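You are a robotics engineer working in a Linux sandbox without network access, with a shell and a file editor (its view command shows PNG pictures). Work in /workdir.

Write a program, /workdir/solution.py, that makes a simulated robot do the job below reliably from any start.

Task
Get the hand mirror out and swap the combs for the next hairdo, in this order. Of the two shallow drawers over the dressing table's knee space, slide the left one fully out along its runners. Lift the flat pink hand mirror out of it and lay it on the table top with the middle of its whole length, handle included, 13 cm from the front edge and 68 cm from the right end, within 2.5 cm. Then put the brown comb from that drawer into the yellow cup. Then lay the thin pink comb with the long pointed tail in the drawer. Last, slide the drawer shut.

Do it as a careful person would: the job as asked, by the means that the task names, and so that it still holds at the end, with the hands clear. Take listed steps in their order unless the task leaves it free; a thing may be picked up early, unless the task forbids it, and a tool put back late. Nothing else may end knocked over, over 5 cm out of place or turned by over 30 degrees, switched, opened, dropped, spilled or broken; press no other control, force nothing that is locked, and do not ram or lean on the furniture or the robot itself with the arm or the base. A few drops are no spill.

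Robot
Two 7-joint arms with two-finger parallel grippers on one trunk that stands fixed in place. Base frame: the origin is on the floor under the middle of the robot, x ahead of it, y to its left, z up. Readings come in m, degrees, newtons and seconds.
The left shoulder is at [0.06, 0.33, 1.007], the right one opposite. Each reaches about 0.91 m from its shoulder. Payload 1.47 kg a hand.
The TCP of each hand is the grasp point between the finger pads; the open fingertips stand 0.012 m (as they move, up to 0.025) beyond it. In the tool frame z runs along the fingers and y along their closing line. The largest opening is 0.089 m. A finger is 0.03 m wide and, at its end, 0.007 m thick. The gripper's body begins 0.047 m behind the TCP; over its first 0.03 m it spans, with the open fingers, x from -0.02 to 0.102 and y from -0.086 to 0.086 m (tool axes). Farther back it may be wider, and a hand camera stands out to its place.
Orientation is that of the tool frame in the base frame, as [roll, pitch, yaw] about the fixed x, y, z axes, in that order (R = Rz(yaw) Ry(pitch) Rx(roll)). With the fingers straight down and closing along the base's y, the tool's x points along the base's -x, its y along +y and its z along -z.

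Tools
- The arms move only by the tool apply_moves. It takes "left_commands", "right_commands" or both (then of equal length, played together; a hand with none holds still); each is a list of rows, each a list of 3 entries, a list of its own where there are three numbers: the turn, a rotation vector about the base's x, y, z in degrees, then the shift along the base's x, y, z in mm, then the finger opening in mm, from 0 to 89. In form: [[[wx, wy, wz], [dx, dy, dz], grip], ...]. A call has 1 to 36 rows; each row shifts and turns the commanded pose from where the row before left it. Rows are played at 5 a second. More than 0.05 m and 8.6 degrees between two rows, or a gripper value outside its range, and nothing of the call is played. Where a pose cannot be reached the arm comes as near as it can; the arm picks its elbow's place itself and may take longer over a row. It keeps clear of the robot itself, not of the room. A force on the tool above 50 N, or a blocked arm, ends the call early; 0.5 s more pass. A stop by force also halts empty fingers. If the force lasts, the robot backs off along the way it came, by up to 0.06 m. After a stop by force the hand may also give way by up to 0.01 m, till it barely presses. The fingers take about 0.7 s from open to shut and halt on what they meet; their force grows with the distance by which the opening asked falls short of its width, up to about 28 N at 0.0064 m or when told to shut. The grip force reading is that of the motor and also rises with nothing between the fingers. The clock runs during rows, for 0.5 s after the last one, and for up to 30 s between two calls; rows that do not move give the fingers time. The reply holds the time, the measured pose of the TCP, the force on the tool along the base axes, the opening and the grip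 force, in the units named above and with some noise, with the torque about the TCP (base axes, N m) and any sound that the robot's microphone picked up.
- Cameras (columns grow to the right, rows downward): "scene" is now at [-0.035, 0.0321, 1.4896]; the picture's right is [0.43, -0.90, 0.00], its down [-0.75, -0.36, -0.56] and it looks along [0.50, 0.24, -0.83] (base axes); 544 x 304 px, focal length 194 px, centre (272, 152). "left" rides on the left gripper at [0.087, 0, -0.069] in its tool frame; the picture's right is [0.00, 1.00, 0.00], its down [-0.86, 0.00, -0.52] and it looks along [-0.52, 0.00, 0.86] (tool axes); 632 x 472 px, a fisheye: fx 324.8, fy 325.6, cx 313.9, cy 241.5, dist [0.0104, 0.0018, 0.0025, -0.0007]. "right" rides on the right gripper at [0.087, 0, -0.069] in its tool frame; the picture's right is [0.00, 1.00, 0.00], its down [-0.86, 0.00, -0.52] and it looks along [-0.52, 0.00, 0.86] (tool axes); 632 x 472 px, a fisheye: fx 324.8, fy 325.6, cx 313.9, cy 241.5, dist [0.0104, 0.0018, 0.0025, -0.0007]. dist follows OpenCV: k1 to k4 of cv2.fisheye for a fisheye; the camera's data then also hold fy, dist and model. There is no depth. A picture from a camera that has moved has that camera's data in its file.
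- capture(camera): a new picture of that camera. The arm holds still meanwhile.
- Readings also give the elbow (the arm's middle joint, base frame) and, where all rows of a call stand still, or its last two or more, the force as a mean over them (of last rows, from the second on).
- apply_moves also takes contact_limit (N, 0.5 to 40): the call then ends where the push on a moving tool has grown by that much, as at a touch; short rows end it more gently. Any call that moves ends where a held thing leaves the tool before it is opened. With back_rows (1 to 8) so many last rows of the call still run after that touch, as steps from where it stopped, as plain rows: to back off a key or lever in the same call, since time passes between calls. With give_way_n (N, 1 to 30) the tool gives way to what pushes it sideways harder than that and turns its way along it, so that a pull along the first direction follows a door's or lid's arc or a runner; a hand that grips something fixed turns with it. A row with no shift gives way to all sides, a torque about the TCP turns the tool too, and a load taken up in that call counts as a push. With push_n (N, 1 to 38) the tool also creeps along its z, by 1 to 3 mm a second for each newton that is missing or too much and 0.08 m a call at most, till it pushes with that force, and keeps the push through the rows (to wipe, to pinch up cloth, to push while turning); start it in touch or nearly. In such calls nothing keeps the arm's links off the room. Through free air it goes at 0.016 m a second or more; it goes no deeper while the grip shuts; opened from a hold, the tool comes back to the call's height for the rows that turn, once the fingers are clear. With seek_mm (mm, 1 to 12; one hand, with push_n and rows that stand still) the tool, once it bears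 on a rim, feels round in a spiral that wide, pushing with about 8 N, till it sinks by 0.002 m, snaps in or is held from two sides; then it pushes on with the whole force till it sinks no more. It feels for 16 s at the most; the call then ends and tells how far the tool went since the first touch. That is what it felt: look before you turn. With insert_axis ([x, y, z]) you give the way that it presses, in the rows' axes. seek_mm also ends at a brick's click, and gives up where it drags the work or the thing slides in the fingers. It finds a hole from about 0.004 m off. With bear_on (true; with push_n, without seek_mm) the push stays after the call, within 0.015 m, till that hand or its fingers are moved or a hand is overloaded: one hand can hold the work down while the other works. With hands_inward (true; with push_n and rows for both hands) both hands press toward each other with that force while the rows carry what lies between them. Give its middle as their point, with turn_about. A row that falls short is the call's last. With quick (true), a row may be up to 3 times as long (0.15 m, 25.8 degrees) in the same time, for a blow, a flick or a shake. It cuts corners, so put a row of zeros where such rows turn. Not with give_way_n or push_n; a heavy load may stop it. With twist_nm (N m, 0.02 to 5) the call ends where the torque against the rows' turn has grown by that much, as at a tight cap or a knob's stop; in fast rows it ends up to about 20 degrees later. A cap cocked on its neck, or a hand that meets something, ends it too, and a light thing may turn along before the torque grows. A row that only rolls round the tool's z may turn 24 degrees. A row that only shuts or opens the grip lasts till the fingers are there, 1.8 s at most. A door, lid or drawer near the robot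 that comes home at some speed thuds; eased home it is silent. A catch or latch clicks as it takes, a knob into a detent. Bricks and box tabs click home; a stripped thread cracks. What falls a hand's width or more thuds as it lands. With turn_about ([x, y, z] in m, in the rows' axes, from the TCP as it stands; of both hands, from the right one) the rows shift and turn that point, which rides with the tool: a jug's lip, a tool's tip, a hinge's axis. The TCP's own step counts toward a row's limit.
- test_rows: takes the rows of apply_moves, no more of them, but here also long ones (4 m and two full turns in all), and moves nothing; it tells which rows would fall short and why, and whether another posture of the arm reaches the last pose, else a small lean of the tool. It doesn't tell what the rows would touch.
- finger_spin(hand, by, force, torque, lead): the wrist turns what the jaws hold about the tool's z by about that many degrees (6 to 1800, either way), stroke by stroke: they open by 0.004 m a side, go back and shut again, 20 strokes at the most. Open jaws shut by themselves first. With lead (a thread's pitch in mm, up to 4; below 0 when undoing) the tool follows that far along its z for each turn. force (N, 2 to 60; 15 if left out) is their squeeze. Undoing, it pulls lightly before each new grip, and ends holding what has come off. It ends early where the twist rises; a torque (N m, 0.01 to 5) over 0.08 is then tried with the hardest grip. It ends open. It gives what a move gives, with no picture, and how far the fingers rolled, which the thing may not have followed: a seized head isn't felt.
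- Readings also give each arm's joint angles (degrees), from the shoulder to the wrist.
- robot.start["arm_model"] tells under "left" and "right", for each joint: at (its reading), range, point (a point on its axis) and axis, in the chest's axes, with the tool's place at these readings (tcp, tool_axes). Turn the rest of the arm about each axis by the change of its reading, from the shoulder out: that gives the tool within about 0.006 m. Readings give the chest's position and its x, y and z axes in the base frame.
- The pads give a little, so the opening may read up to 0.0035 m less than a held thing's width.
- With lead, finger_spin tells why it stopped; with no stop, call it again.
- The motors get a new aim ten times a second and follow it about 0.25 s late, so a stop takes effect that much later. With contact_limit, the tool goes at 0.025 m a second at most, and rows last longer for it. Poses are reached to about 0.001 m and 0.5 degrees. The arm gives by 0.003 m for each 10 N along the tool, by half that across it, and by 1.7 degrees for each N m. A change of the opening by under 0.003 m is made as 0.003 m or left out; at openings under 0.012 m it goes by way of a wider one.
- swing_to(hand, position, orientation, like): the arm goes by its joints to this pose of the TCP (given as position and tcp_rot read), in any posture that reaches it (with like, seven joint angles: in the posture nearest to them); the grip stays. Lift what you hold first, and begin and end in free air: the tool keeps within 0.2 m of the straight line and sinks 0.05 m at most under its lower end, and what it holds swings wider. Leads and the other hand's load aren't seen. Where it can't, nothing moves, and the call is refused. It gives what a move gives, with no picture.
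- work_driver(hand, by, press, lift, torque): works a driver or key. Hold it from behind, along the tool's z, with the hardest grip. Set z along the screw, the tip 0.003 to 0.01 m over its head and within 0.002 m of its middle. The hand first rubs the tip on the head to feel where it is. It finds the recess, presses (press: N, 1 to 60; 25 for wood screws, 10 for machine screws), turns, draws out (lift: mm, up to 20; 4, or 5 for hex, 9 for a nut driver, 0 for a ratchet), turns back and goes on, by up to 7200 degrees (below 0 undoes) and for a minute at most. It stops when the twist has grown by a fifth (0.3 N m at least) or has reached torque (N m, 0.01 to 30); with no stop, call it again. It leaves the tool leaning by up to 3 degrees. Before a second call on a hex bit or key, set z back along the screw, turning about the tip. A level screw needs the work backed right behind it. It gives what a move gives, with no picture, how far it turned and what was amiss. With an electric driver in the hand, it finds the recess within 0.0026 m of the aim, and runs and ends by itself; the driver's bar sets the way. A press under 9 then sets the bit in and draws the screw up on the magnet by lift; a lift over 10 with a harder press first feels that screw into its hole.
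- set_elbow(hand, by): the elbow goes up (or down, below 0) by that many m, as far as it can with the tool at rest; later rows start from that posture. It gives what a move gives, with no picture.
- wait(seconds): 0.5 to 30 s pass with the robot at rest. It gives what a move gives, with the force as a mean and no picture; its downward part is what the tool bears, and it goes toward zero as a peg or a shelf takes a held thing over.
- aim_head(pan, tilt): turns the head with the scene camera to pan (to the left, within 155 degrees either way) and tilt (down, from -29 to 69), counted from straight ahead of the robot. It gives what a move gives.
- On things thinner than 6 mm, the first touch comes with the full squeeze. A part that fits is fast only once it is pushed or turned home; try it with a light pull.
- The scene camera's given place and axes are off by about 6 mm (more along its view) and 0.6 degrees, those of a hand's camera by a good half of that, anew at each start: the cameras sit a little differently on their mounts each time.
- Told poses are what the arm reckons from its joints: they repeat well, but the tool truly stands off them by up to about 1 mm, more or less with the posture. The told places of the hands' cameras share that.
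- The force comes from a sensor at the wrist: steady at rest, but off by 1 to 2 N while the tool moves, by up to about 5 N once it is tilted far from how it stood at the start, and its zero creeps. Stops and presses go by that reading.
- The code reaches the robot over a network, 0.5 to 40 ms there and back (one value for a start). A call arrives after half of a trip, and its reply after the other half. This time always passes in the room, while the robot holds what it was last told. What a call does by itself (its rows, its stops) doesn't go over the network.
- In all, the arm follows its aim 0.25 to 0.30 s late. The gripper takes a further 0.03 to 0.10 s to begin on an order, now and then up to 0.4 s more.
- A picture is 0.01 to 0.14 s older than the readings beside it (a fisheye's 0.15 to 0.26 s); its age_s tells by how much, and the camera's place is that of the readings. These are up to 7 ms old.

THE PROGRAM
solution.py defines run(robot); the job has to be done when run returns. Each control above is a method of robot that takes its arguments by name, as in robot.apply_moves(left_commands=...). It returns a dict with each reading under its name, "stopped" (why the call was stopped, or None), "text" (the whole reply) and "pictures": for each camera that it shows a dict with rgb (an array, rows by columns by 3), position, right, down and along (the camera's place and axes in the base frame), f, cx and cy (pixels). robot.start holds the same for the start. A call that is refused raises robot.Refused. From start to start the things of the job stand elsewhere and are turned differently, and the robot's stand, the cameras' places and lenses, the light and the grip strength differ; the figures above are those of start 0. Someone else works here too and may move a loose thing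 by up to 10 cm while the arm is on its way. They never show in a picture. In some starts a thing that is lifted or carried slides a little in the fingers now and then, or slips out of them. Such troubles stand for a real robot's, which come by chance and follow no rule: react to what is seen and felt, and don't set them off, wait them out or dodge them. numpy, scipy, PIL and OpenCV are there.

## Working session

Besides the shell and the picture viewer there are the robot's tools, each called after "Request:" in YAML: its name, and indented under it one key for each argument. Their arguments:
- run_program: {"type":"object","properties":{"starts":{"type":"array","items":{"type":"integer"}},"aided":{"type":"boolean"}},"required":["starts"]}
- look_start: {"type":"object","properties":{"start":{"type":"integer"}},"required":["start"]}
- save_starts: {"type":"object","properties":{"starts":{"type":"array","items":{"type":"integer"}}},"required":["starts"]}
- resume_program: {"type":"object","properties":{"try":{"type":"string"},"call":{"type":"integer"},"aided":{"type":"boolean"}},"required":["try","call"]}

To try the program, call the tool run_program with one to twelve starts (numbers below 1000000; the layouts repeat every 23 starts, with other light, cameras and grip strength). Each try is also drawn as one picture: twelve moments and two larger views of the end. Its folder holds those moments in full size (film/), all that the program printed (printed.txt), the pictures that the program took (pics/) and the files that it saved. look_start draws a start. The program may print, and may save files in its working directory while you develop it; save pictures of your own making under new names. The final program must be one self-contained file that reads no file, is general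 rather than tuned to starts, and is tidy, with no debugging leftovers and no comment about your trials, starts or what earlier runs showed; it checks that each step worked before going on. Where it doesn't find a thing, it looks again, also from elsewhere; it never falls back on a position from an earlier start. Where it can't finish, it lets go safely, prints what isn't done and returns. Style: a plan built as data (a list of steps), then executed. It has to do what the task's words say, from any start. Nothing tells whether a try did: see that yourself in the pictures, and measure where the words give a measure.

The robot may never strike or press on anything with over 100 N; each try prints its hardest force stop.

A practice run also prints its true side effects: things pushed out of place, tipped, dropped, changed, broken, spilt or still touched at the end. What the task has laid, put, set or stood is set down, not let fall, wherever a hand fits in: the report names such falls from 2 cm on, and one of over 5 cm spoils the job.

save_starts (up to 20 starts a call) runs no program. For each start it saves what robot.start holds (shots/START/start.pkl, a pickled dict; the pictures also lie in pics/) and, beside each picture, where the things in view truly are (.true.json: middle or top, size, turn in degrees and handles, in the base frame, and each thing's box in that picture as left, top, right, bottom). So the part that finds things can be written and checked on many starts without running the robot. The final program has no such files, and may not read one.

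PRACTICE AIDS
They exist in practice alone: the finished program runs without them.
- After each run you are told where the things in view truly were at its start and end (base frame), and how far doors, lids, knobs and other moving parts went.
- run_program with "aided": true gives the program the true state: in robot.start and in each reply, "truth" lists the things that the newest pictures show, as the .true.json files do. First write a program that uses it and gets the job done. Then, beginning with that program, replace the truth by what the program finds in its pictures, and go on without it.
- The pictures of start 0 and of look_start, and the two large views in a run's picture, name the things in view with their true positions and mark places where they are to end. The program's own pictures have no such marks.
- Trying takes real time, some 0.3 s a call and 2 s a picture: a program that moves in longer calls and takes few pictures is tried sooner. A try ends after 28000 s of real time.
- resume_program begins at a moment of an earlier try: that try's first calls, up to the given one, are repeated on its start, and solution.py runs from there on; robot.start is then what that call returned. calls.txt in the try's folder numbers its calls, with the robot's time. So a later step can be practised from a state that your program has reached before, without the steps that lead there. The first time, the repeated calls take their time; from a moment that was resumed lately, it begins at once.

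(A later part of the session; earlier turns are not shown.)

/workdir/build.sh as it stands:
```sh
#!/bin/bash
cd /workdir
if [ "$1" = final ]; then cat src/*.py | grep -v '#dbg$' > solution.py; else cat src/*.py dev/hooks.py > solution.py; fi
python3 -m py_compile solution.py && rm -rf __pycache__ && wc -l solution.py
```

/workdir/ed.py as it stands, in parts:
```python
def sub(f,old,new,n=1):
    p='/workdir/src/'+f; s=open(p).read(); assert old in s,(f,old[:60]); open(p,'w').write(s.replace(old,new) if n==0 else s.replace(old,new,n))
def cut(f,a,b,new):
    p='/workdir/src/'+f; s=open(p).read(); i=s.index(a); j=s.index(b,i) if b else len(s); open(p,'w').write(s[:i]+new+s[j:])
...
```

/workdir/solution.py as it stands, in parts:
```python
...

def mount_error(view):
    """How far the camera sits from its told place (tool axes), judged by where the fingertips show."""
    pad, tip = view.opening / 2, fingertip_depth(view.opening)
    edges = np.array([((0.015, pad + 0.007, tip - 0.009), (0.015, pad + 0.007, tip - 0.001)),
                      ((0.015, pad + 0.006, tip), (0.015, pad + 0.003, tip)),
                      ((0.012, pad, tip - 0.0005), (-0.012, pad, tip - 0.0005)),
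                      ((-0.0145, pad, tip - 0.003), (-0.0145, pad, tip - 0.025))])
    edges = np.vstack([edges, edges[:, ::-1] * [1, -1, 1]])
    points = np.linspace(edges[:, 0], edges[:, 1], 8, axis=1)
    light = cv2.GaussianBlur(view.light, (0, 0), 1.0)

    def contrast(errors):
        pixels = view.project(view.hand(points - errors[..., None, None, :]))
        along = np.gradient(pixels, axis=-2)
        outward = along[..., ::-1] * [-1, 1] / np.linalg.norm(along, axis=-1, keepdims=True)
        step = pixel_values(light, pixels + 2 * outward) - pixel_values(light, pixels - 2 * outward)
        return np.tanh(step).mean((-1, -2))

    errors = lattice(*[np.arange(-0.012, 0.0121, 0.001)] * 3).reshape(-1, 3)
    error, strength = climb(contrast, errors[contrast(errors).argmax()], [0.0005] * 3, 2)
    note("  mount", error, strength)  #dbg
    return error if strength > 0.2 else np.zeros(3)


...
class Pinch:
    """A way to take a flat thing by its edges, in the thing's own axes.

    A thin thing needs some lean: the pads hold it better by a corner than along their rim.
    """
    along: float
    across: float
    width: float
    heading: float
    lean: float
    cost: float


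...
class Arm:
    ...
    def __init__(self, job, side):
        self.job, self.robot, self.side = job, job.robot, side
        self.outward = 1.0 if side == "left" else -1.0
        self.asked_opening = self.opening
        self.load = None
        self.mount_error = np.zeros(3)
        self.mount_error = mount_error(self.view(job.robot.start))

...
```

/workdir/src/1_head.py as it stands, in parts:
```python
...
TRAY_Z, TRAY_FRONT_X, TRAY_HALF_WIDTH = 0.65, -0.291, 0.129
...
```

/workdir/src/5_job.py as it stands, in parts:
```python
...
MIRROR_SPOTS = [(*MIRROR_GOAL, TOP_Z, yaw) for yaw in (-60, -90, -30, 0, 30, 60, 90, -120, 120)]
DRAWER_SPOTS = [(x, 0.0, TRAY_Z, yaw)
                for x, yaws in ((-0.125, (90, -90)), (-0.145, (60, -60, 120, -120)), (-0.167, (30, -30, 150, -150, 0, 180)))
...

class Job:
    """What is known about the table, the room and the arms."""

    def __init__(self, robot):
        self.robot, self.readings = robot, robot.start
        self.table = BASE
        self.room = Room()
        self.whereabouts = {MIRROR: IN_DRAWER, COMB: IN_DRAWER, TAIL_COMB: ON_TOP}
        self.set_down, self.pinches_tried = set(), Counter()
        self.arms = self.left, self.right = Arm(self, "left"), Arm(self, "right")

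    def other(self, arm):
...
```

Request:
run_program:
  starts: [4,9,12]
  aided: true

```text
start 4: the program ran to its end; ended at 36 s after 21 calls; force stops 0; side effects: none; picture: runs/041_start4/film.png
truly, at the start (base frame, m): left shallow drawer middle [0.764, 0.132, 0.665], slid to 0.0 (shut 0.0, open 0.32); dressing table front strip top [0.73, -0.25, 0.76], turned -90.0 degrees; plastic cup middle [0.664, 0.056, 0.81], turned -49.0 degrees; pink tail comb middle [0.673, 0.224, 0.762], turned 66.0 degrees; tablet power button middle [0.51, 0.473, 0.951], slid to -0.0 (shut 0.0, open 0.001); grey tablet middle [0.455, 0.475, 0.856], turned -40.0 degrees; tray release button middle [0.397, 0.372, 0.74], slid to -0.0 (shut 0.0, open 0.006); grey tablet stand middle [0.452, 0.471, 0.813], turned -40.0 degrees
truly, at the end (base frame, m): left shallow drawer middle [0.764, 0.132, 0.665], slid to 0.0 (shut 0.0, open 0.32); dressing table front strip top [0.73, -0.25, 0.76], turned -90.0 degrees; plastic cup middle [0.664, 0.056, 0.81], turned -49.0 degrees; pink tail comb middle [0.673, 0.224, 0.762], turned 66.0 degrees; tablet power button middle [0.51, 0.473, 0.951], slid to -0.0 (shut 0.0, open 0.001); grey tablet middle [0.455, 0.475, 0.856], turned -40.0 degrees; grey tablet stand middle [0.452, 0.471, 0.813], turned -40.0 degrees; tray release button middle [0.397, 0.372, 0.74], slid to -0.0 (shut 0.0, open 0.006); white teddy bear middle [0.771, 0.585, 0.816]; pink hair bobble middle [0.875, 0.05, 0.764], turned -80.0 degrees; pink elastic middle [0.891, 0.053, 0.763]; hairbrush middle [0.901, 0.195, 0.78], turned -82.0 degrees; pink silk peony middle [0.86, 0.68, 0.937], turned -63.0 degrees; high chair tray middle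 [0.399, 0.528, 0.741], slid to 0.0 (shut 0.0, open 0.07); yellow hair bobble middle [0.88, -0.015, 0.764], turned -105.0 degrees; yellow elastic middle [0.896, -0.019, 0.763]
truly, parts that move: left shallow drawer slides from 0 (shut) to 320 (open) mm: 0 at the start, 0 to 0 on the way, 0 at the end; tablet power button slides from 0 (shut) to 1 (open) mm: -0 at the start, -0 to -0 on the way, -0 at the end; tray release button slides from 0 (shut) to 6 (open) mm: -0 at the start, -0 to -0 on the way, -0 at the end; high chair tray slides from 0 (shut) to 70 (open) mm: 0 at the start, 0 to 0 on the way, 0 at the end; right shallow drawer slides from 0 (shut) to 320 (open) mm: 0 at the start, 0 to 0 on the way, 0 at the end; right little drawer slides from 0 (shut) to 52 (open) mm: 0 at the start, 0 to 0 on the way, 0 at the end; middle little drawer slides from 0 (shut) to 52 (open) mm: 0 at the start, 0 to 0 on the way, 0 at the end
table [0.591 0.138 0.   ] 0.2 0.37 [array([   0.39,    0.25,    1.12, -180.  ,   -0.1 ,   -0.  ]), array([  0.37,  -0.12,   1.09, 180.  ,   0.  ,   0.  ])]
table [0.592 0.133 0.   ] 0.35 0.45 [array([   0.33,    0.18,    1.05, -170.2 ,    0.1 ,   -0.  ]), array([  0.33,  -0.18,   1.05, 169.9 ,  -0.1 ,  -0.1 ])]
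table [0.598 0.13  0.   ] 0.2 0.4 [array([   0.28,    0.3 ,    1.05, -150.  ,   -0.1 ,    0.1 ]), array([  0.28,  -0.3 ,   1.05, 149.9 ,   0.2 ,  -0.1 ])]
True [0.5987 0.13   0.    ]

start 9: the program ran to its end; ended at 33 s after 21 calls; force stops 0; side effects: none; picture: runs/041_start9/film.png
truly, at the start (base frame, m): left shallow drawer middle [0.814, 0.132, 0.665], slid to 0.0 (shut 0.0, open 0.32); dressing table front strip top [0.78, -0.25, 0.76], turned -90.0 degrees; plastic cup middle [0.687, 0.201, 0.81], turned -158.0 degrees; pink tail comb middle [0.834, 0.297, 0.762], turned -72.0 degrees; tablet power button middle [0.559, 0.473, 0.951], slid to -0.0 (shut 0.0, open 0.001); grey tablet middle [0.505, 0.475, 0.856], turned -39.0 degrees
truly, at the end (base frame, m): left shallow drawer middle [0.814, 0.132, 0.665], slid to 0.0 (shut 0.0, open 0.32); dressing table front strip top [0.78, -0.25, 0.76], turned -90.0 degrees; plastic cup middle [0.687, 0.201, 0.81], turned -158.0 degrees; pink tail comb middle [0.834, 0.297, 0.762], turned -72.0 degrees; tablet power button middle [0.559, 0.473, 0.951], slid to -0.0 (shut 0.0, open 0.001); grey tablet middle [0.505, 0.475, 0.856], turned -39.0 degrees; grey tablet stand middle [0.502, 0.471, 0.813], turned -39.0 degrees; tray release button middle [0.447, 0.372, 0.74], slid to -0.0 (shut 0.0, open 0.006); white teddy bear middle [0.821, 0.585, 0.816]; pink hair bobble middle [0.925, 0.05, 0.764], turned -80.0 degrees; pink elastic middle [0.941, 0.053, 0.763]; pink silk peony middle [0.91, 0.68, 0.937], turned -63.0 degrees; hairbrush middle [0.951, 0.195, 0.78], turned -82.0 degrees; high chair tray middle [0.449, 0.528, 0.741], slid to 0.0 (shut 0.0, open 0.07); yellow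 hair bobble middle [0.93, -0.015, 0.764], turned -105.0 degrees; cream heart pot middle [0.935, 0.658, 0.914], turned -90.0 degrees
truly, parts that move: left shallow drawer slides from 0 (shut) to 320 (open) mm: 0 at the start, 0 to 0 on the way, 0 at the end; tablet power button slides from 0 (shut) to 1 (open) mm: -0 at the start, -0 to -0 on the way, -0 at the end; tray release button slides from 0 (shut) to 6 (open) mm: -0 at the start, -0 to -0 on the way, -0 at the end; high chair tray slides from 0 (shut) to 70 (open) mm: 0 at the start, 0 to 0 on the way, 0 at the end; right little drawer slides from 0 (shut) to 52 (open) mm: 0 at the start, 0 to 0 on the way, 0 at the end; middle little drawer slides from 0 (shut) to 52 (open) mm: 0 at the start, 0 to 0 on the way, 0 at the end
table [0.647 0.13  0.   ] 0.15 0.56 [array([   0.33,    0.21,    1.17, -180.  ,   -0.  ,   -0.  ]), array([  0.38,  -0.09,   1.13, 179.8 ,  -0.1 ,  -0.  ])]
table [0.648 0.13  0.   ] 0.1 0.52 [array([   0.33,    0.18,    1.05, -170.2 ,   -0.1 ,   -0.1 ]), array([  0.33,  -0.18,   1.05, 170.2 ,  -0.  ,  -0.  ])]
table [0.649 0.131 0.   ] -0.2 0.59 [array([   0.28,    0.3 ,    1.05, -150.2 ,    0.1 ,    0.1 ]), array([  0.28,  -0.3 ,   1.05, 150.  ,  -0.1 ,  -0.  ])]
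True [0.6492 0.131  0.    ]

start 12: the program ran to its end; ended at 35 s after 21 calls; force stops 0; side effects: none; picture: runs/041_start12/film.png
truly, at the start (base frame, m): left shallow drawer middle [0.814, 0.082, 0.665], slid to 0.0 (shut 0.0, open 0.32); dressing table front strip top [0.78, -0.3, 0.76], turned -90.0 degrees; plastic cup middle [0.702, 0.061, 0.81], turned -106.0 degrees; pink tail comb middle [0.824, 0.147, 0.762], turned 78.0 degrees; tablet power button middle [0.56, 0.423, 0.951], slid to -0.0 (shut 0.0, open 0.001); grey tablet middle [0.505, 0.425, 0.856], turned -40.0 degrees
truly, at the end (base frame, m): left shallow drawer middle [0.814, 0.082, 0.665], slid to 0.0 (shut 0.0, open 0.32); dressing table front strip top [0.78, -0.3, 0.76], turned -90.0 degrees; plastic cup middle [0.702, 0.061, 0.81], turned -106.0 degrees; pink tail comb middle [0.824, 0.147, 0.762], turned 78.0 degrees; tablet power button middle [0.56, 0.423, 0.951], slid to -0.0 (shut 0.0, open 0.001); grey tablet middle [0.505, 0.425, 0.856], turned -40.0 degrees; grey tablet stand middle [0.502, 0.421, 0.813], turned -40.0 degrees; tray release button middle [0.447, 0.322, 0.74], slid to -0.0 (shut 0.0, open 0.006); white teddy bear middle [0.821, 0.535, 0.816]; pink hair bobble middle [0.925, 0.0, 0.764], turned -80.0 degrees; pink elastic middle [0.941, 0.003, 0.763]; pink silk peony middle [0.91, 0.63, 0.937], turned -63.0 degrees; hairbrush middle [0.951, 0.145, 0.78], turned -82.0 degrees; high chair tray middle [0.449, 0.478, 0.741], slid to 0.0 (shut 0.0, open 0.07); yellow hair bobble middle [0.93, -0.065, 0.764], turned -105.0 degrees; yellow elastic middle [0.946, -0.069, 0.763]
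truly, parts that move: left shallow drawer slides from 0 (shut) to 320 (open) mm: 0 at the start, 0 to 0 on the way, 0 at the end; tablet power button slides from 0 (shut) to 1 (open) mm: -0 at the start, -0 to -0 on the way, -0 at the end; tray release button slides from 0 (shut) to 6 (open) mm: -0 at the start, -0 to -0 on the way, -0 at the end; high chair tray slides from 0 (shut) to 70 (open) mm: 0 at the start, 0 to 0 on the way, 0 at the end; right little drawer slides from 0 (shut) to 52 (open) mm: 0 at the start, 0 to 0 on the way, 0 at the end; middle little drawer slides from 0 (shut) to 52 (open) mm: 0 at the start, 0 to 0 on the way, 0 at the end
table [0.646 0.084 0.   ] -0.15 0.5 [array([   0.35,    0.17,    1.18, -180.  ,    0.  ,   -0.  ]), array([  0.37,  -0.12,   1.1 , 180.  ,  -0.  ,  -0.  ])]
table [0.645 0.084 0.   ] -0.3 0.49 [array([   0.33,    0.18,    1.05, -170.1 ,   -0.1 ,   -0.1 ]), array([  0.33,  -0.18,   1.05, 170.1 ,   0.1 ,   0.1 ])]
table [0.646 0.08  0.   ] -0.15 0.5 [array([   0.28,    0.3 ,    1.05, -150.3 ,    0.1 ,    0.2 ]), array([  0.28,  -0.3 ,   1.05, 150.  ,  -0.1 ,  -0.  ])]
True [0.6486 0.08   0.    ]
```

```bash
cd /workdir && cat > e_tmp.py <<'E'
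from ed import *
cut(J,'DRAWER_SPOTS = [','\n\n\nclass Job','''DRAWER_SPOTS = [(x, 0.0, TRAY_Z, yaw) for x, yaws in ((-0.125, (90, -90)), (-0.145, (60, -60, 120, -120)),
                                                      (-0.167, (30, -30, 150, -150, 0, 180))) for yaw in yaws]''')
E
cat ed.py; python3 e_tmp.py; sed -n 14,24p src/5_job.py; ./build.sh; ls runs | sed 's/.*start//' | sort -n | uniq | tr '\n' ' '
```

```text
def sub(f,old,new,n=1):
    p='/workdir/src/'+f; s=open(p).read(); assert old in s,(f,old[:60]); open(p,'w').write(s.replace(old,new) if n==0 else s.replace(old,new,n))
def cut(f,a,b,new):
    p='/workdir/src/'+f; s=open(p).read(); i=s.index(a); j=s.index(b,i) if b else len(s); open(p,'w').write(s[:i]+new+s[j:])
H,S,A,P,J='1_head.py','2_see.py','3_arm.py','4_plan.py','5_job.py'

# Where to lay things: x, y, the surface's height and the turn, the best first.
MIRROR_SPOTS = [(*MIRROR_GOAL, TOP_Z, yaw) for yaw in (-60, -90, -30, 0, 30, 60, 90, -120, 120)]
DRAWER_SPOTS = [(x, 0.0, TRAY_Z, yaw) for x, yaws in ((-0.125, (90, -90)), (-0.145, (60, -60, 120, -120)),
                                                      (-0.167, (30, -30, 150, -150, 0, 180))) for yaw in yaws]


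class Job:
    """What is known about the table, the room and the arms."""

    def __init__(self, robot):
1505 solution.py
0 1 2 3 4 5 6 7 8 9 10 11 12 13 14 15 16 17 18 19 20 21 22 49 61 62 65 69 70 71 74 75 76 77 80 82 83 86 91 
```

Request:
run_program:
  starts: [27,32,35,44,34,40,36,42]
  aided: true

```text
start 27: the program ran to its end; ended at 401 s after 239 calls; force stops 0; side effects: none; picture: runs/042_start27/film.png
truly, at the start (base frame, m): left shallow drawer middle [0.764, 0.132, 0.665], slid to 0.0 (shut 0.0, open 0.32); dressing table front strip top [0.73, -0.25, 0.76], turned -90.0 degrees; plastic cup middle [0.664, 0.056, 0.81], turned -49.0 degrees; pink tail comb middle [0.673, 0.224, 0.762], turned 66.0 degrees; tablet power button middle [0.51, 0.473, 0.951], slid to -0.0 (shut 0.0, open 0.001); grey tablet middle [0.455, 0.475, 0.856], turned -40.0 degrees
truly, at the end (base frame, m): left shallow drawer middle [0.764, 0.132, 0.665], slid to 0.0 (shut 0.0, open 0.32); hand mirror middle [0.728, -0.15, 0.766], turned -60.0 degrees; dressing table front strip top [0.73, -0.25, 0.76], turned -90.0 degrees; comb middle [0.678, 0.068, 0.846], turned 41.0 degrees; plastic cup middle [0.664, 0.056, 0.81], turned -48.0 degrees; pink tail comb middle [0.775, 0.132, 0.652], turned 60.0 degrees; grey tablet middle [0.455, 0.475, 0.856], turned -40.0 degrees; grey tablet stand middle [0.452, 0.471, 0.813], turned -40.0 degrees; white teddy bear middle [0.771, 0.585, 0.816]; pink silk peony middle [0.86, 0.68, 0.937], turned -63.0 degrees; high chair tray middle [0.399, 0.528, 0.741], slid to 0.0 (shut 0.0, open 0.07); cream heart pot middle [0.885, 0.658, 0.914], turned -90.0 degrees; tray release button middle [0.397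, 0.372, 0.74], slid to -0.0 (shut 0.0, open 0.006); right little drawer middle [0.876, 0.585, 0.806], slid to 0.0 (shut 0.0, open 0.052); purple wide-tooth comb middle [0.886, -0.259, 0.762], turned -87.0 degrees; middle little drawer middle [0.876, 0.671, 0.806], slid to 0.0 (shut 0.0, open 0.052)
truly, parts that move: left shallow drawer slides from 0 (shut) to 320 (open) mm: 0 at the start, 0 to 320 on the way, 0 at the end; tablet power button slides from 0 (shut) to 1 (open) mm: -0 at the start, -0 to -0 on the way, -0 at the end; high chair tray slides from 0 (shut) to 70 (open) mm: 0 at the start, 0 to 0 on the way, 0 at the end; tray release button slides from 0 (shut) to 6 (open) mm: -0 at the start, -0 to -0 on the way, -0 at the end; right little drawer slides from 0 (shut) to 52 (open) mm: 0 at the start, 0 to 0 on the way, 0 at the end; middle little drawer slides from 0 (shut) to 52 (open) mm: 0 at the start, 0 to 0 on the way, 0 at the end; right shallow drawer slides from 0 (shut) to 320 (open) mm: 0 at the start, 0 to 0 on the way, 0 at the end; spray trigger turns from 0 (shut) to 18 (open) degrees: -0 at the start, -0 to -0 on the way, -0 at the end
Trying to lay the hand mirror on the table top: stopped in row 5 (right hand): the held thing left the tool; the commanded pose is now the measured one.
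Trying to put the brown comb into the yellow cup: stopped in row 7 (right hand): the held thing left the tool; the commanded pose is now the measured one.
The job is done.

start 32: the program ran to its end; ended at 334 s after 188 calls; force stops 0; side effects: none; picture: runs/042_start32/film.png
truly, at the start (base frame, m): left shallow drawer middle [0.814, 0.132, 0.665], slid to 0.0 (shut 0.0, open 0.32); dressing table front strip top [0.78, -0.25, 0.76], turned -90.0 degrees; plastic cup middle [0.687, 0.201, 0.81], turned -158.0 degrees; pink tail comb middle [0.834, 0.297, 0.762], turned -72.0 degrees; tablet power button middle [0.56, 0.473, 0.951], slid to -0.0 (shut 0.0, open 0.001); grey tablet middle [0.505, 0.475, 0.856], turned -40.0 degrees; tray release button middle [0.447, 0.372, 0.74], slid to -0.0 (shut 0.0, open 0.006)
truly, at the end (base frame, m): left shallow drawer middle [0.813, 0.132, 0.665], slid to 0.0001 (shut 0.0, open 0.32); hand mirror middle [0.781, -0.145, 0.766], turned 30.0 degrees; dressing table front strip top [0.78, -0.25, 0.76], turned -90.0 degrees; comb middle [0.702, 0.212, 0.846], turned 38.0 degrees; plastic cup middle [0.687, 0.201, 0.81], turned -158.0 degrees; pink tail comb middle [0.825, 0.131, 0.652], turned -60.0 degrees; grey tablet middle [0.505, 0.475, 0.856], turned -40.0 degrees; grey tablet stand middle [0.502, 0.471, 0.813], turned -40.0 degrees; white teddy bear middle [0.821, 0.585, 0.816]; pink silk peony middle [0.91, 0.68, 0.937], turned -63.0 degrees; high chair tray middle [0.449, 0.528, 0.741], slid to 0.0 (shut 0.0, open 0.07); tray release button middle [0.447, 0.372, 0.74], slid to -0.0 (shut 0.0, open 0.006); cream heart pot middle [0.935, 0.658, 0.914], turned -90.0 degrees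; right little drawer middle [0.926, 0.585, 0.806], slid to 0.0 (shut 0.0, open 0.052); purple wide-tooth comb middle [0.936, -0.259, 0.762], turned -87.0 degrees; middle little drawer middle [0.926, 0.671, 0.806], slid to 0.0 (shut 0.0, open 0.052)
truly, parts that move: left shallow drawer slides from 0 (shut) to 320 (open) mm: 0 at the start, 0 to 320 on the way, 0.1 at the end; tablet power button slides from 0 (shut) to 1 (open) mm: -0 at the start, -0 to -0 on the way, -0 at the end; tray release button slides from 0 (shut) to 6 (open) mm: -0 at the start, -0 to -0 on the way, -0 at the end; high chair tray slides from 0 (shut) to 70 (open) mm: 0 at the start, 0 to 0 on the way, 0 at the end; right little drawer slides from 0 (shut) to 52 (open) mm: 0 at the start, 0 to 0 on the way, 0 at the end; middle little drawer slides from 0 (shut) to 52 (open) mm: 0 at the start, 0 to 0 on the way, 0 at the end; right shallow drawer slides from 0 (shut) to 320 (open) mm: 0 at the start, 0 to 0 on the way, 0 at the end; clip box lid turns from 0 (shut) to 105 (open) degrees: -0 at the start, -0 to -0 on the way, -0 at the end
The job is done.

start 35: the program ran to its end; ended at 353 s after 199 calls; force stops 0; side effects: none; picture: runs/042_start35/film.png
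truly, at the start (base frame, m): left shallow drawer middle [0.814, 0.082, 0.665], slid to 0.0 (shut 0.0, open 0.32); dressing table front strip top [0.78, -0.3, 0.76], turned -90.0 degrees; plastic cup middle [0.702, 0.061, 0.81], turned -106.0 degrees; pink tail comb middle [0.824, 0.147, 0.762], turned 78.0 degrees; tablet power button middle [0.559, 0.423, 0.951], slid to -0.0 (shut 0.0, open 0.001); grey tablet middle [0.505, 0.425, 0.856], turned -39.0 degrees; tray release button middle [0.447, 0.322, 0.74], slid to -0.0 (shut 0.0, open 0.006); grey tablet stand middle [0.502, 0.421, 0.813], turned -39.0 degrees
truly, at the end (base frame, m): left shallow drawer middle [0.814, 0.082, 0.665], slid to 0.0 (shut 0.0, open 0.32); hand mirror middle [0.783, -0.198, 0.766], turned -30.0 degrees; dressing table front strip top [0.78, -0.3, 0.76], turned -90.0 degrees; comb middle [0.718, 0.071, 0.846], turned -148.0 degrees; plastic cup middle [0.701, 0.061, 0.81], turned -105.0 degrees; pink tail comb middle [0.824, 0.083, 0.652], turned 61.0 degrees; grey tablet middle [0.505, 0.425, 0.856], turned -39.0 degrees; grey tablet stand middle [0.502, 0.421, 0.813], turned -39.0 degrees; white teddy bear middle [0.821, 0.535, 0.816]; pink silk peony middle [0.91, 0.63, 0.937], turned -63.0 degrees; high chair tray middle [0.449, 0.478, 0.741], slid to 0.0 (shut 0.0, open 0.07); tray release button middle [0.447, 0.322, 0.74], slid to -0.0 (shut 0.0, open 0.006); cream heart pot middle [0.935, 0.608, 0.914], turned -90.0 degrees; right little drawer middle [0.926, 0.535, 0.806], slid to 0.0 (shut 0.0, open 0.052); purple wide-tooth comb middle [0.936, -0.309, 0.762], turned -87.0 degrees; middle little drawer middle [0.925, 0.621, 0.806], slid to 0.0 (shut 0.0, open 0.052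)
truly, parts that move: left shallow drawer slides from 0 (shut) to 320 (open) mm: 0 at the start, 0 to 320 on the way, 0 at the end; tablet power button slides from 0 (shut) to 1 (open) mm: -0 at the start, -0 to -0 on the way, -0 at the end; tray release button slides from 0 (shut) to 6 (open) mm: -0 at the start, -0 to -0 on the way, -0 at the end; high chair tray slides from 0 (shut) to 70 (open) mm: 0 at the start, 0 to 0 on the way, 0 at the end; right little drawer slides from 0 (shut) to 52 (open) mm: 0 at the start, 0 to 0 on the way, 0 at the end; middle little drawer slides from 0 (shut) to 52 (open) mm: 0 at the start, 0 to 0 on the way, 0 at the end; right shallow drawer slides from 0 (shut) to 320 (open) mm: 0 at the start, 0 to 0 on the way, 0 at the end; clip box lid turns from 0 (shut) to 105 (open) degrees: -0 at the start, -0 to -0 on the way, -0 at the end
The job is done.

start 44: the program ran to its end; ended at 307 s after 173 calls; force stops 0; side effects: none; picture: runs/042_start44/film.png
truly, at the start (base frame, m): left shallow drawer middle [0.764, 0.082, 0.665], slid to 0.0 (shut 0.0, open 0.32); dressing table front strip top [0.73, -0.3, 0.76], turned -90.0 degrees; plastic cup middle [0.695, 0.125, 0.81], turned -67.0 degrees; pink tail comb middle [0.696, 0.222, 0.762], turned 17.0 degrees; tablet power button middle [0.51, 0.423, 0.951], slid to -0.0 (shut 0.0, open 0.001); grey tablet middle [0.455, 0.425, 0.856], turned -40.0 degrees; tray release button middle [0.397, 0.322, 0.74], slid to -0.0 (shut 0.0, open 0.006)
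truly, at the end (base frame, m): left shallow drawer middle [0.764, 0.082, 0.665], slid to 0.0 (shut 0.0, open 0.32); hand mirror middle [0.729, -0.2, 0.766], turned -60.0 degrees; dressing table front strip top [0.73, -0.3, 0.76], turned -90.0 degrees; comb middle [0.709, 0.136, 0.846], turned -141.0 degrees; plastic cup middle [0.695, 0.125, 0.81], turned -67.0 degrees; pink tail comb middle [0.796, 0.082, 0.652], turned 91.0 degrees; grey tablet middle [0.455, 0.425, 0.856], turned -40.0 degrees; grey tablet stand middle [0.452, 0.421, 0.813], turned -40.0 degrees; white teddy bear middle [0.771, 0.535, 0.816]; pink silk peony middle [0.86, 0.63, 0.937], turned -63.0 degrees; high chair tray middle [0.399, 0.478, 0.741], slid to 0.0 (shut 0.0, open 0.07); cream heart pot middle [0.885, 0.608, 0.914], turned -90.0 degrees; tray release button middle [0.397, 0.322, 0.74], slid to -0.0 (shut 0.0, open 0.006); right little drawer middle [0.876, 0.535, 0.806], slid to 0.0 (shut 0.0, open 0.052); purple wide-tooth comb middle [0.886, -0.309, 0.762], turned -87.0 degrees; middle little drawer middle [0.876, 0.621, 0.806], slid to 0.0 (shut 0.0, open 0.052)
truly, parts that move: left shallow drawer slides from 0 (shut) to 320 (open) mm: 0 at the start, 0 to 320 on the way, 0 at the end; tablet power button slides from 0 (shut) to 1 (open) mm: -0 at the start, -0 to -0 on the way, -0 at the end; tray release button slides from 0 (shut) to 6 (open) mm: -0 at the start, -0 to -0 on the way, -0 at the end; high chair tray slides from 0 (shut) to 70 (open) mm: 0 at the start, 0 to 0 on the way, 0 at the end; right little drawer slides from 0 (shut) to 52 (open) mm: 0 at the start, 0 to 0 on the way, 0 at the end; middle little drawer slides from 0 (shut) to 52 (open) mm: 0 at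 the start, 0 to 0 on the way, 0 at the end; right shallow drawer slides from 0 (shut) to 320 (open) mm: 0 at the start, 0 to 0 on the way, 0 at the end; clip box lid turns from 0 (shut) to 105 (open) degrees: -0 at the start, -0 to -0 on the way, -0 at the end
The job is done.

start 34: the program ran to its end; ended at 392 s after 226 calls; force stops 0; side effects: none; picture: runs/042_start34/film.png
truly, at the start (base frame, m): left shallow drawer middle [0.814, 0.082, 0.665], slid to 0.0 (shut 0.0, open 0.32); dressing table front strip top [0.78, -0.3, 0.76], turned -90.0 degrees; plastic cup middle [0.832, 0.124, 0.81], turned -33.0 degrees; pink tail comb middle [0.763, 0.222, 0.762], turned -178.0 degrees; tablet power button middle [0.559, 0.423, 0.951], slid to -0.0 (shut 0.0, open 0.001); grey tablet middle [0.505, 0.425, 0.856], turned -39.0 degrees; tray release button middle [0.447, 0.322, 0.74], slid to -0.0 (shut 0.0, open 0.006); grey tablet stand middle [0.502, 0.421, 0.813], turned -39.0 degrees
truly, at the end (base frame, m): left shallow drawer middle [0.814, 0.082, 0.665], slid to 0.0 (shut 0.0, open 0.32); hand mirror middle [0.783, -0.2, 0.766], turned -30.0 degrees; dressing table front strip top [0.78, -0.3, 0.76], turned -90.0 degrees; comb middle [0.853, 0.119, 0.849], turned -15.0 degrees; plastic cup middle [0.832, 0.124, 0.81], turned -33.0 degrees; pink tail comb middle [0.843, 0.084, 0.652], turned 90.0 degrees; grey tablet middle [0.505, 0.425, 0.856], turned -39.0 degrees; grey tablet stand middle [0.502, 0.421, 0.813], turned -39.0 degrees; white teddy bear middle [0.821, 0.535, 0.816]; pink silk peony middle [0.91, 0.63, 0.937], turned -63.0 degrees; high chair tray middle [0.449, 0.478, 0.741], slid to 0.0 (shut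 0.0, open 0.07); tray release button middle [0.447, 0.322, 0.74], slid to -0.0 (shut 0.0, open 0.006); cream heart pot middle [0.935, 0.608, 0.914], turned -90.0 degrees; right little drawer middle [0.926, 0.535, 0.806], slid to 0.0 (shut 0.0, open 0.052); purple wide-tooth comb middle [0.936, -0.309, 0.762], turned -87.0 degrees; middle little drawer middle [0.925, 0.621, 0.806], slid to 0.0 (shut 0.0, open 0.052)
truly, parts that move: left shallow drawer slides from 0 (shut) to 320 (open) mm: 0 at the start, 0 to 320 on the way, 0 at the end; tablet power button slides from 0 (shut) to 1 (open) mm: -0 at the start, -0 to -0 on the way, -0 at the end; tray release button slides from 0 (shut) to 6 (open) mm: -0 at the start, -0 to -0 on the way, -0 at the end; high chair tray slides from 0 (shut) to 70 (open) mm: 0 at the start, 0 to 0 on the way, 0 at the end; right little drawer slides from 0 (shut) to 52 (open) mm: 0 at the start, 0 to 0 on the way, 0 at the end; middle little drawer slides from 0 (shut) to 52 (open) mm: 0 at the start, 0 to 0 on the way, 0 at the end; right shallow drawer slides from 0 (shut) to 320 (open) mm: 0 at the start, 0 to 0 on the way, 0 at the end; spray trigger turns from 0 (shut) to 18 (open) degrees: -0 at the start, -0 to -0 on the way, -0 at the end
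Trying to lay the hand mirror on the table top: stopped in row 10 (right hand): the held thing left the tool; the commanded pose is now the measured one.
Trying to lay the tail comb in the drawer: stopped in row 5 (left hand): the held thing left the tool; the commanded pose is now the measured one.
The job is done.

start 40: the program ran to its end; ended at 379 s after 220 calls; force stops 0; side effects: none; picture: runs/042_start40/film.png
truly, at the start (base frame, m): left shallow drawer middle [0.764, 0.132, 0.665], slid to 0.0 (shut 0.0, open 0.32); dressing table front strip top [0.73, -0.25, 0.76], turned -90.0 degrees; plastic cup middle [0.793, 0.185, 0.81], turned 98.0 degrees; pink tail comb middle [0.657, 0.239, 0.762], turned -63.0 degrees; tablet power button middle [0.51, 0.473, 0.951], slid to -0.0 (shut 0.0, open 0.001); grey tablet middle [0.455, 0.475, 0.856], turned -40.0 degrees; tray release button middle [0.397, 0.372, 0.74], slid to -0.0 (shut 0.0, open 0.006)
truly, at the end (base frame, m): left shallow drawer middle [0.764, 0.132, 0.665], slid to 0.0 (shut 0.0, open 0.32); hand mirror middle [0.729, -0.15, 0.766], turned -60.0 degrees; dressing table front strip top [0.73, -0.25, 0.76], turned -90.0 degrees; comb middle [0.811, 0.183, 0.846], turned 173.0 degrees; plastic cup middle [0.793, 0.185, 0.81], turned 98.0 degrees; pink tail comb middle [0.774, 0.128, 0.652], turned -60.0 degrees; grey tablet middle [0.455, 0.475, 0.856], turned -40.0 degrees; grey tablet stand middle [0.452, 0.471, 0.813], turned -40.0 degrees; white teddy bear middle [0.771, 0.585, 0.816]; pink silk peony middle [0.86, 0.68, 0.937], turned -63.0 degrees; high chair tray middle [0.399, 0.528, 0.741], slid to 0.0 (shut 0.0, open 0.07); cream heart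 pot middle [0.885, 0.658, 0.914], turned -90.0 degrees; tray release button middle [0.397, 0.372, 0.74], slid to -0.0 (shut 0.0, open 0.006); right little drawer middle [0.876, 0.585, 0.806], slid to 0.0 (shut 0.0, open 0.052); purple wide-tooth comb middle [0.886, -0.259, 0.762], turned -87.0 degrees; middle little drawer middle [0.876, 0.671, 0.806], slid to 0.0 (shut 0.0, open 0.052)
truly, parts that move: left shallow drawer slides from 0 (shut) to 320 (open) mm: 0 at the start, 0 to 320 on the way, 0 at the end; tablet power button slides from 0 (shut) to 1 (open) mm: -0 at the start, -0 to -0 on the way, -0 at the end; tray release button slides from 0 (shut) to 6 (open) mm: -0 at the start, -0 to -0 on the way, -0 at the end; high chair tray slides from 0 (shut) to 70 (open) mm: 0 at the start, 0 to 0 on the way, 0 at the end; right little drawer slides from 0 (shut) to 52 (open) mm: 0 at the start, 0 to 0 on the way, 0 at the end; middle little drawer slides from 0 (shut) to 52 (open) mm: 0 at the start, 0 to 0 on the way, 0 at the end; right shallow drawer slides from 0 (shut) to 320 (open) mm: 0 at the start, 0 to 0 on the way, 0 at the end; spray trigger turns from 0 (shut) to 18 (open) degrees: -0 at the start, -0 to -0 on the way, -0 at the end
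Trying to put the brown comb into the yellow cup: stopped in row 7 (left hand): the held thing left the tool; the commanded pose is now the measured one.
The job is done.

start 36: the program ran to its end; ended at 292 s after 171 calls; force stops 0; side effects: none; picture: runs/042_start36/film.png
truly, at the start (base frame, m): left shallow drawer middle [0.764, 0.082, 0.665], slid to 0.0 (shut 0.0, open 0.32); dressing table front strip top [0.73, -0.3, 0.76], turned -90.0 degrees; plastic cup middle [0.722, -0.003, 0.81], turned -122.0 degrees; pink tail comb middle [0.697, 0.121, 0.762], turned -32.0 degrees; tablet power button middle [0.51, 0.423, 0.951], slid to -0.0 (shut 0.0, open 0.001); grey tablet middle [0.455, 0.425, 0.856], turned -40.0 degrees; tray release button middle [0.397, 0.322, 0.74], slid to -0.0 (shut 0.0, open 0.006); grey tablet stand middle [0.452, 0.421, 0.813], turned -40.0 degrees
truly, at the end (base frame, m): left shallow drawer middle [0.764, 0.082, 0.665], slid to 0.0 (shut 0.0, open 0.32); hand mirror middle [0.73, -0.199, 0.766], turned -60.0 degrees; dressing table front strip top [0.73, -0.3, 0.76], turned -90.0 degrees; comb middle [0.74, 0.004, 0.846], turned -159.0 degrees; plastic cup middle [0.722, -0.003, 0.81], turned -122.0 degrees; pink tail comb middle [0.773, 0.08, 0.652], turned -59.0 degrees; grey tablet middle [0.455, 0.425, 0.856], turned -40.0 degrees; grey tablet stand middle [0.452, 0.421, 0.813], turned -40.0 degrees; white teddy bear middle [0.771, 0.535, 0.816]; pink silk peony middle [0.86, 0.63, 0.937], turned -63.0 degrees; high chair tray middle [0.399, 0.478, 0.741], slid to 0.0 (shut 0.0, open 0.07); cream heart pot middle [0.885, 0.608, 0.914], turned -90.0 degrees; tray release button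 middle [0.397, 0.322, 0.74], slid to -0.0 (shut 0.0, open 0.006); right little drawer middle [0.876, 0.535, 0.806], slid to 0.0 (shut 0.0, open 0.052); purple wide-tooth comb middle [0.886, -0.309, 0.762], turned -87.0 degrees; middle little drawer middle [0.876, 0.621, 0.806], slid to 0.0 (shut 0.0, open 0.052)
truly, parts that move: left shallow drawer slides from 0 (shut) to 320 (open) mm: 0 at the start, 0 to 320 on the way, 0 at the end; tablet power button slides from 0 (shut) to 1 (open) mm: -0 at the start, -0 to -0 on the way, -0 at the end; tray release button slides from 0 (shut) to 6 (open) mm: -0 at the start, -0 to -0 on the way, -0 at the end; high chair tray slides from 0 (shut) to 70 (open) mm: 0 at the start, 0 to 0 on the way, 0 at the end; right little drawer slides from 0 (shut) to 52 (open) mm: 0 at the start, 0 to 0 on the way, 0 at the end; middle little drawer slides from 0 (shut) to 52 (open) mm: 0 at the start, 0 to 0 on the way, 0 at the end; right shallow drawer slides from 0 (shut) to 320 (open) mm: 0 at the start, 0 to 0 on the way, 0 at the end
The job is done.

start 42: the program ran to its end; ended at 317 s after 172 calls; force stops 0; side effects: none; picture: runs/042_start42/film.png
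truly, at the start (base frame, m): left shallow drawer middle [0.764, 0.132, 0.665], slid to 0.0 (shut 0.0, open 0.32); dressing table front strip top [0.73, -0.25, 0.76], turned -90.0 degrees; plastic cup middle [0.753, 0.165, 0.81], turned -89.0 degrees; pink tail comb middle [0.647, 0.197, 0.762], turned -95.0 degrees; tablet power button middle [0.51, 0.473, 0.951], slid to -0.0 (shut 0.0, open 0.001); grey tablet middle [0.455, 0.475, 0.856], turned -40.0 degrees; tray release button middle [0.397, 0.372, 0.74], slid to -0.0 (shut 0.0, open 0.006); grey tablet stand middle [0.452, 0.471, 0.813], turned -40.0 degrees; high chair tray middle [0.399, 0.528, 0.741], slid to 0.0 (shut 0.0, open 0.07)
truly, at the end (base frame, m): left shallow drawer middle [0.764, 0.132, 0.665], slid to 0.0 (shut 0.0, open 0.32); hand mirror middle [0.731, -0.148, 0.766], turned -60.0 degrees; dressing table front strip top [0.73, -0.25, 0.76], turned -90.0 degrees; comb middle [0.769, 0.174, 0.846], turned -149.0 degrees; plastic cup middle [0.753, 0.164, 0.81], turned -89.0 degrees; pink tail comb middle [0.793, 0.128, 0.652], turned -90.0 degrees; grey tablet middle [0.455, 0.475, 0.856], turned -40.0 degrees; grey tablet stand middle [0.452, 0.471, 0.813], turned -40.0 degrees; white teddy bear middle [0.771, 0.585, 0.816]; pink silk peony middle [0.86, 0.68, 0.937], turned -63.0 degrees; high chair tray middle [0.399, 0.528, 0.741], slid to 0.0 (shut 0.0, open 0.07); tray release button middle [0.397, 0.372, 0.74], slid to -0.0 (shut 0.0, open 0.006); cream heart pot middle [0.885, 0.658, 0.914], turned -90.0 degrees; right little drawer middle [0.876, 0.585, 0.806], slid to 0.0 (shut 0.0, open 0.052); purple wide-tooth comb middle [0.886, -0.259, 0.762], turned -87.0 degrees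; middle little drawer middle [0.876, 0.671, 0.806], slid to 0.0 (shut 0.0, open 0.052)
truly, parts that move: left shallow drawer slides from 0 (shut) to 320 (open) mm: 0 at the start, 0 to 320 on the way, 0 at the end; tablet power button slides from 0 (shut) to 1 (open) mm: -0 at the start, -0 to -0 on the way, -0 at the end; tray release button slides from 0 (shut) to 6 (open) mm: -0 at the start, -0 to -0 on the way, -0 at the end; high chair tray slides from 0 (shut) to 70 (open) mm: 0 at the start, 0 to 0 on the way, 0 at the end; right little drawer slides from 0 (shut) to 52 (open) mm: 0 at the start, 0 to 0 on the way, 0 at the end; middle little drawer slides from 0 (shut) to 52 (open) mm: 0 at the start, 0 to 0 on the way, 0 at the end; right shallow drawer slides from 0 (shut) to 320 (open) mm: 0 at the start, 0 to 0 on the way, 0 at the end; spray trigger turns from 0 (shut) to 18 (open) degrees: -0 at the start, -0 to -0 on the way, -0 at the end
The job is done.
```

```bash
cd /workdir && ./H 042_start27 042_start34 042_start40 | cut -c1-160; grep -h "cpu" runs/042*/log.txt | tr '\n' ' '; grep -c SETBACK runs/042*/log.txt
```

```text
042_start27
   A a-0.02 h0 l0 57 r o0.0213 f27.9 z0.6748 Fz2.5 held 1.3 LOST z0.7141
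   A a-0.02 h0 l0 84 r o0.0208 f27.9 z0.6751 Fz2.0 held 22.5 ok z0.7879
   A a0.053 h0 l17 119 r o0.04 f27.8 z0.6772 Fz1.8 held 2 LOST z0.7359
   A a0.053 h0 l17 160 r o0.04 f28.2 z0.6772 Fz2.6 held 21.3 ok z0.9168
   A a-0.024 h0 l-16 195 l o0.0092 f27.7 z0.7885 Fz2.4 held 10.9 ok z0.6786
042_start34
   A a-0.02 h0 l0 49 r o0.0208 f26.1 z0.6755 Fz1.7 held 2.4 LOST z0.7666
   A a-0.02 h0 l0 76 r o0.0208 f26.0 z0.6752 Fz2.9 held 20.2 ok z0.7918
   A a0.053 h0 l17 126 l o0.0399 f26.2 z0.6784 Fz3.0 held 19.8 ok z0.9193
   A a0.025 h180 l16 159 l o0.0281 f25.7 z0.7897 Fz2.2 held 1.2 LOST z0.8234
   A a0.045 h180 l16 182 l o0.0281 f26.3 z0.7894 Fz2.5 held 14.1 ok z0.6791
042_start40
   A a-0.02 h0 l0 49 r o0.0208 f27.4 z0.6759 Fz1.5 held 21.3 ok z0.7875
   A a0.053 h0 l17 99 l o0.04 f27.6 z0.6791 Fz1.7 held 2.2 LOST z0.7379
   A a0.053 h0 l17 142 l o0.04 f28.3 z0.6793 Fz3.9 held 23.8 ok z0.9195
   A a-0.024 h0 l16 176 l o0.0093 f27.6 z0.7902 Fz1.8 held 11.1 ok z0.6793
cpu 22.915781797 cpu 19.44671316 cpu 24.248627194 cpu 22.741350838 cpu 16.915718441 cpu 19.253308529999998 cpu 21.383363272 cpu 16.685617990999997 runs/042_start27/log.txt:2
runs/042_start32/log.txt:0
runs/042_start34/log.txt:2
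runs/042_start35/log.txt:0
runs/042_start36/log.txt:0
runs/042_start40/log.txt:1
runs/042_start42/log.txt:0
runs/042_start44/log.txt:0
```

View /workdir/runs/042_start34/film.png

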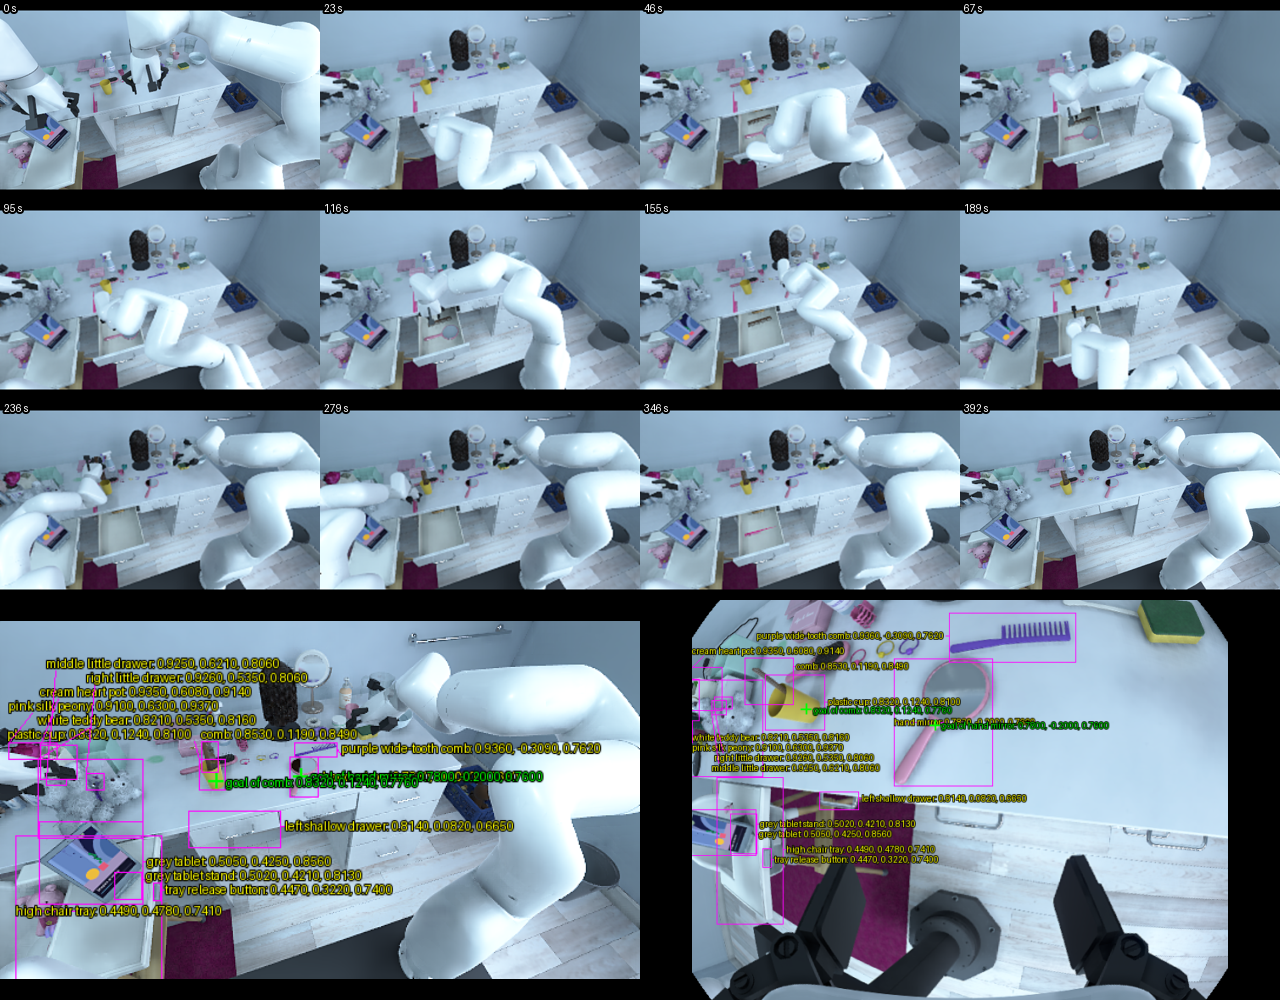

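```bash
cd /workdir && cp -r src src_042 && cat > e_tmp.py <<'E'
from ed import *
sub(S,'def mount_error(view):','def find_mount_error(view):')
sub(A,'self.mount_error = mount_error(','self.mount_error = find_mount_error(')
sub(S,'''    """A way to take a flat thing by its edges, in the thing's own axes.

    A thin thing needs some lean: the pads hold it better by a corner than along their rim.
    """
''','''    """A way to take a flat thing by its edges, in its own axes. With a lean, the pads' corners take it."""
''')
E
python3 e_tmp.py && ./build.sh final && python3 - <<'E'
import ast,re,collections
s=open('/workdir/solution.py').read(); t=ast.parse(s)
words=collections.Counter(re.findall(r'[A-Za-z_]\w*',s))
names=set()
for n in ast.walk(t):
    if isinstance(n,(ast.FunctionDef,ast.ClassDef)): names.add(n.name)
    elif isinstance(n,ast.Name) and isinstance(n.ctx,ast.Store): names.add(n.id)
    elif isinstance(n,ast.Attribute) and isinstance(n.ctx,ast.Store): names.add(n.attr)
    elif isinstance(n,ast.alias): names.add(n.asname or n.name)
print('once:',[n for n in names if words[n]<2])
for f in ast.walk(t):
    if isinstance(f,ast.FunctionDef):
        st={n.id for n in ast.walk(f) if isinstance(n,ast.Name) and isinstance(n.ctx,ast.Store)}|{a.arg for a in f.args.args}
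        ld={n.id for n in ast.walk(f) if isinstance(n,ast.Name) and isinstance(n.ctx,ast.Load)}
        if st-ld-{'_','self'}: print(f.name,st-ld-{'_','self'})
E
grep -n -i "note\|dbg\|truth\|open(\|pickle\|start [0-9]" solution.py; awk 'length>120{print FNR}' solution.py; grep -n "#" solution.py | cut -c1-140
```

```text
1442 solution.py
once: ['run', '__call__', '__matmul__']
20:# The dressing table's build (m).
33:# How the hands work (m, degrees).
35:PINCH_PLAY = 0.016                   # how much wider than a thing the fingers open
36:TIGHT, AMPLE = 0.007, 0.02           # the least clearance for a hand, and more than it needs
37:HOVER, NEARBY = 0.06, 0.015          # height of the last look, and what may be corrected from there
38:DIP = 0.12                           # from over the cup's rim down to its bottom
39:BAR_DEPTH = 0.011                    # how far beyond the TCP the drawer's bar is held
40:STEEP_ROLL, SLIGHT_ROLL = -48, -13   # the hand's slant on the bar: near the table, and near the trunk
41:SWING_Z = 1.05                       # at this height a hand may swing over everything
42:REGRIP_AT = 0.12                     # how far out the drawer is when the slant is changed
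132:# ---------------------------------------------------------------- the hand's shape
150:ARM_LENGTH = 0.64                             # from the shoulder to the wrist's centre, nearly stretched
151:WRIST_BEHIND, WRIST_OFFSET = 0.2467, 0.076    # how far that centre lies behind the TCP, and off the tool's axis
198:# ---------------------------------------------------------------- seeing
281:# Lines of the shut dressing table: their two ends, and whether they are an edge or a gap.
535:# ---------------------------------------------------------------- the room and the arms
540:    FIXED = [((0.001, 0.6), (-1.0, 1.0), (TOP_UNDERSIDE_Z, TOP_Z)),      # table top
541:             ((0.003, 0.6), (0.14, 1.0), (0.0, TOP_Z)),                  # left of the drawer
542:             ((0.003, 0.6), (-1.0, -0.14), (0.0, TOP_Z)),                # right of the drawer
543:             ((-0.035, 0.0), (-1.0, -0.26), (0.0, BAR_Z + BAR_WIDTH)),   # the other handles
544:             ((FREE_STRIP_DEPTH, 0.6), (-1.0, 1.0), (TOP_Z, 0.80)),      # low things on the top
545:             ((0.34, 0.6), (-1.0, 1.0), (TOP_Z, 1.15)),                  # tall things at the back
546:             ((0.08, 0.6), (0.40, 1.0), (TOP_Z, 0.96)),                  # things at the left end
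547:             ((-0.42, 0.0), (0.235, 0.7), (0.0, 0.77)),                  # the high chair
548:             ((-0.21, -0.08), (0.275, 0.41), (0.0, 0.96))]               # what stands on its tray
791:# ---------------------------------------------------------------- planning
1010:# ---------------------------------------------------------------- the job's state and its searches
1015:# From where to look over an area: an arm, and its pose (None for its parking pose).
1024:# Where to lay things: x, y, the surface's height and the turn, the best first.
1098:# ---------------------------------------------------------------- the drawer
1190:# ---------------------------------------------------------------- taking and laying
1362:# ---------------------------------------------------------------- the plan
```

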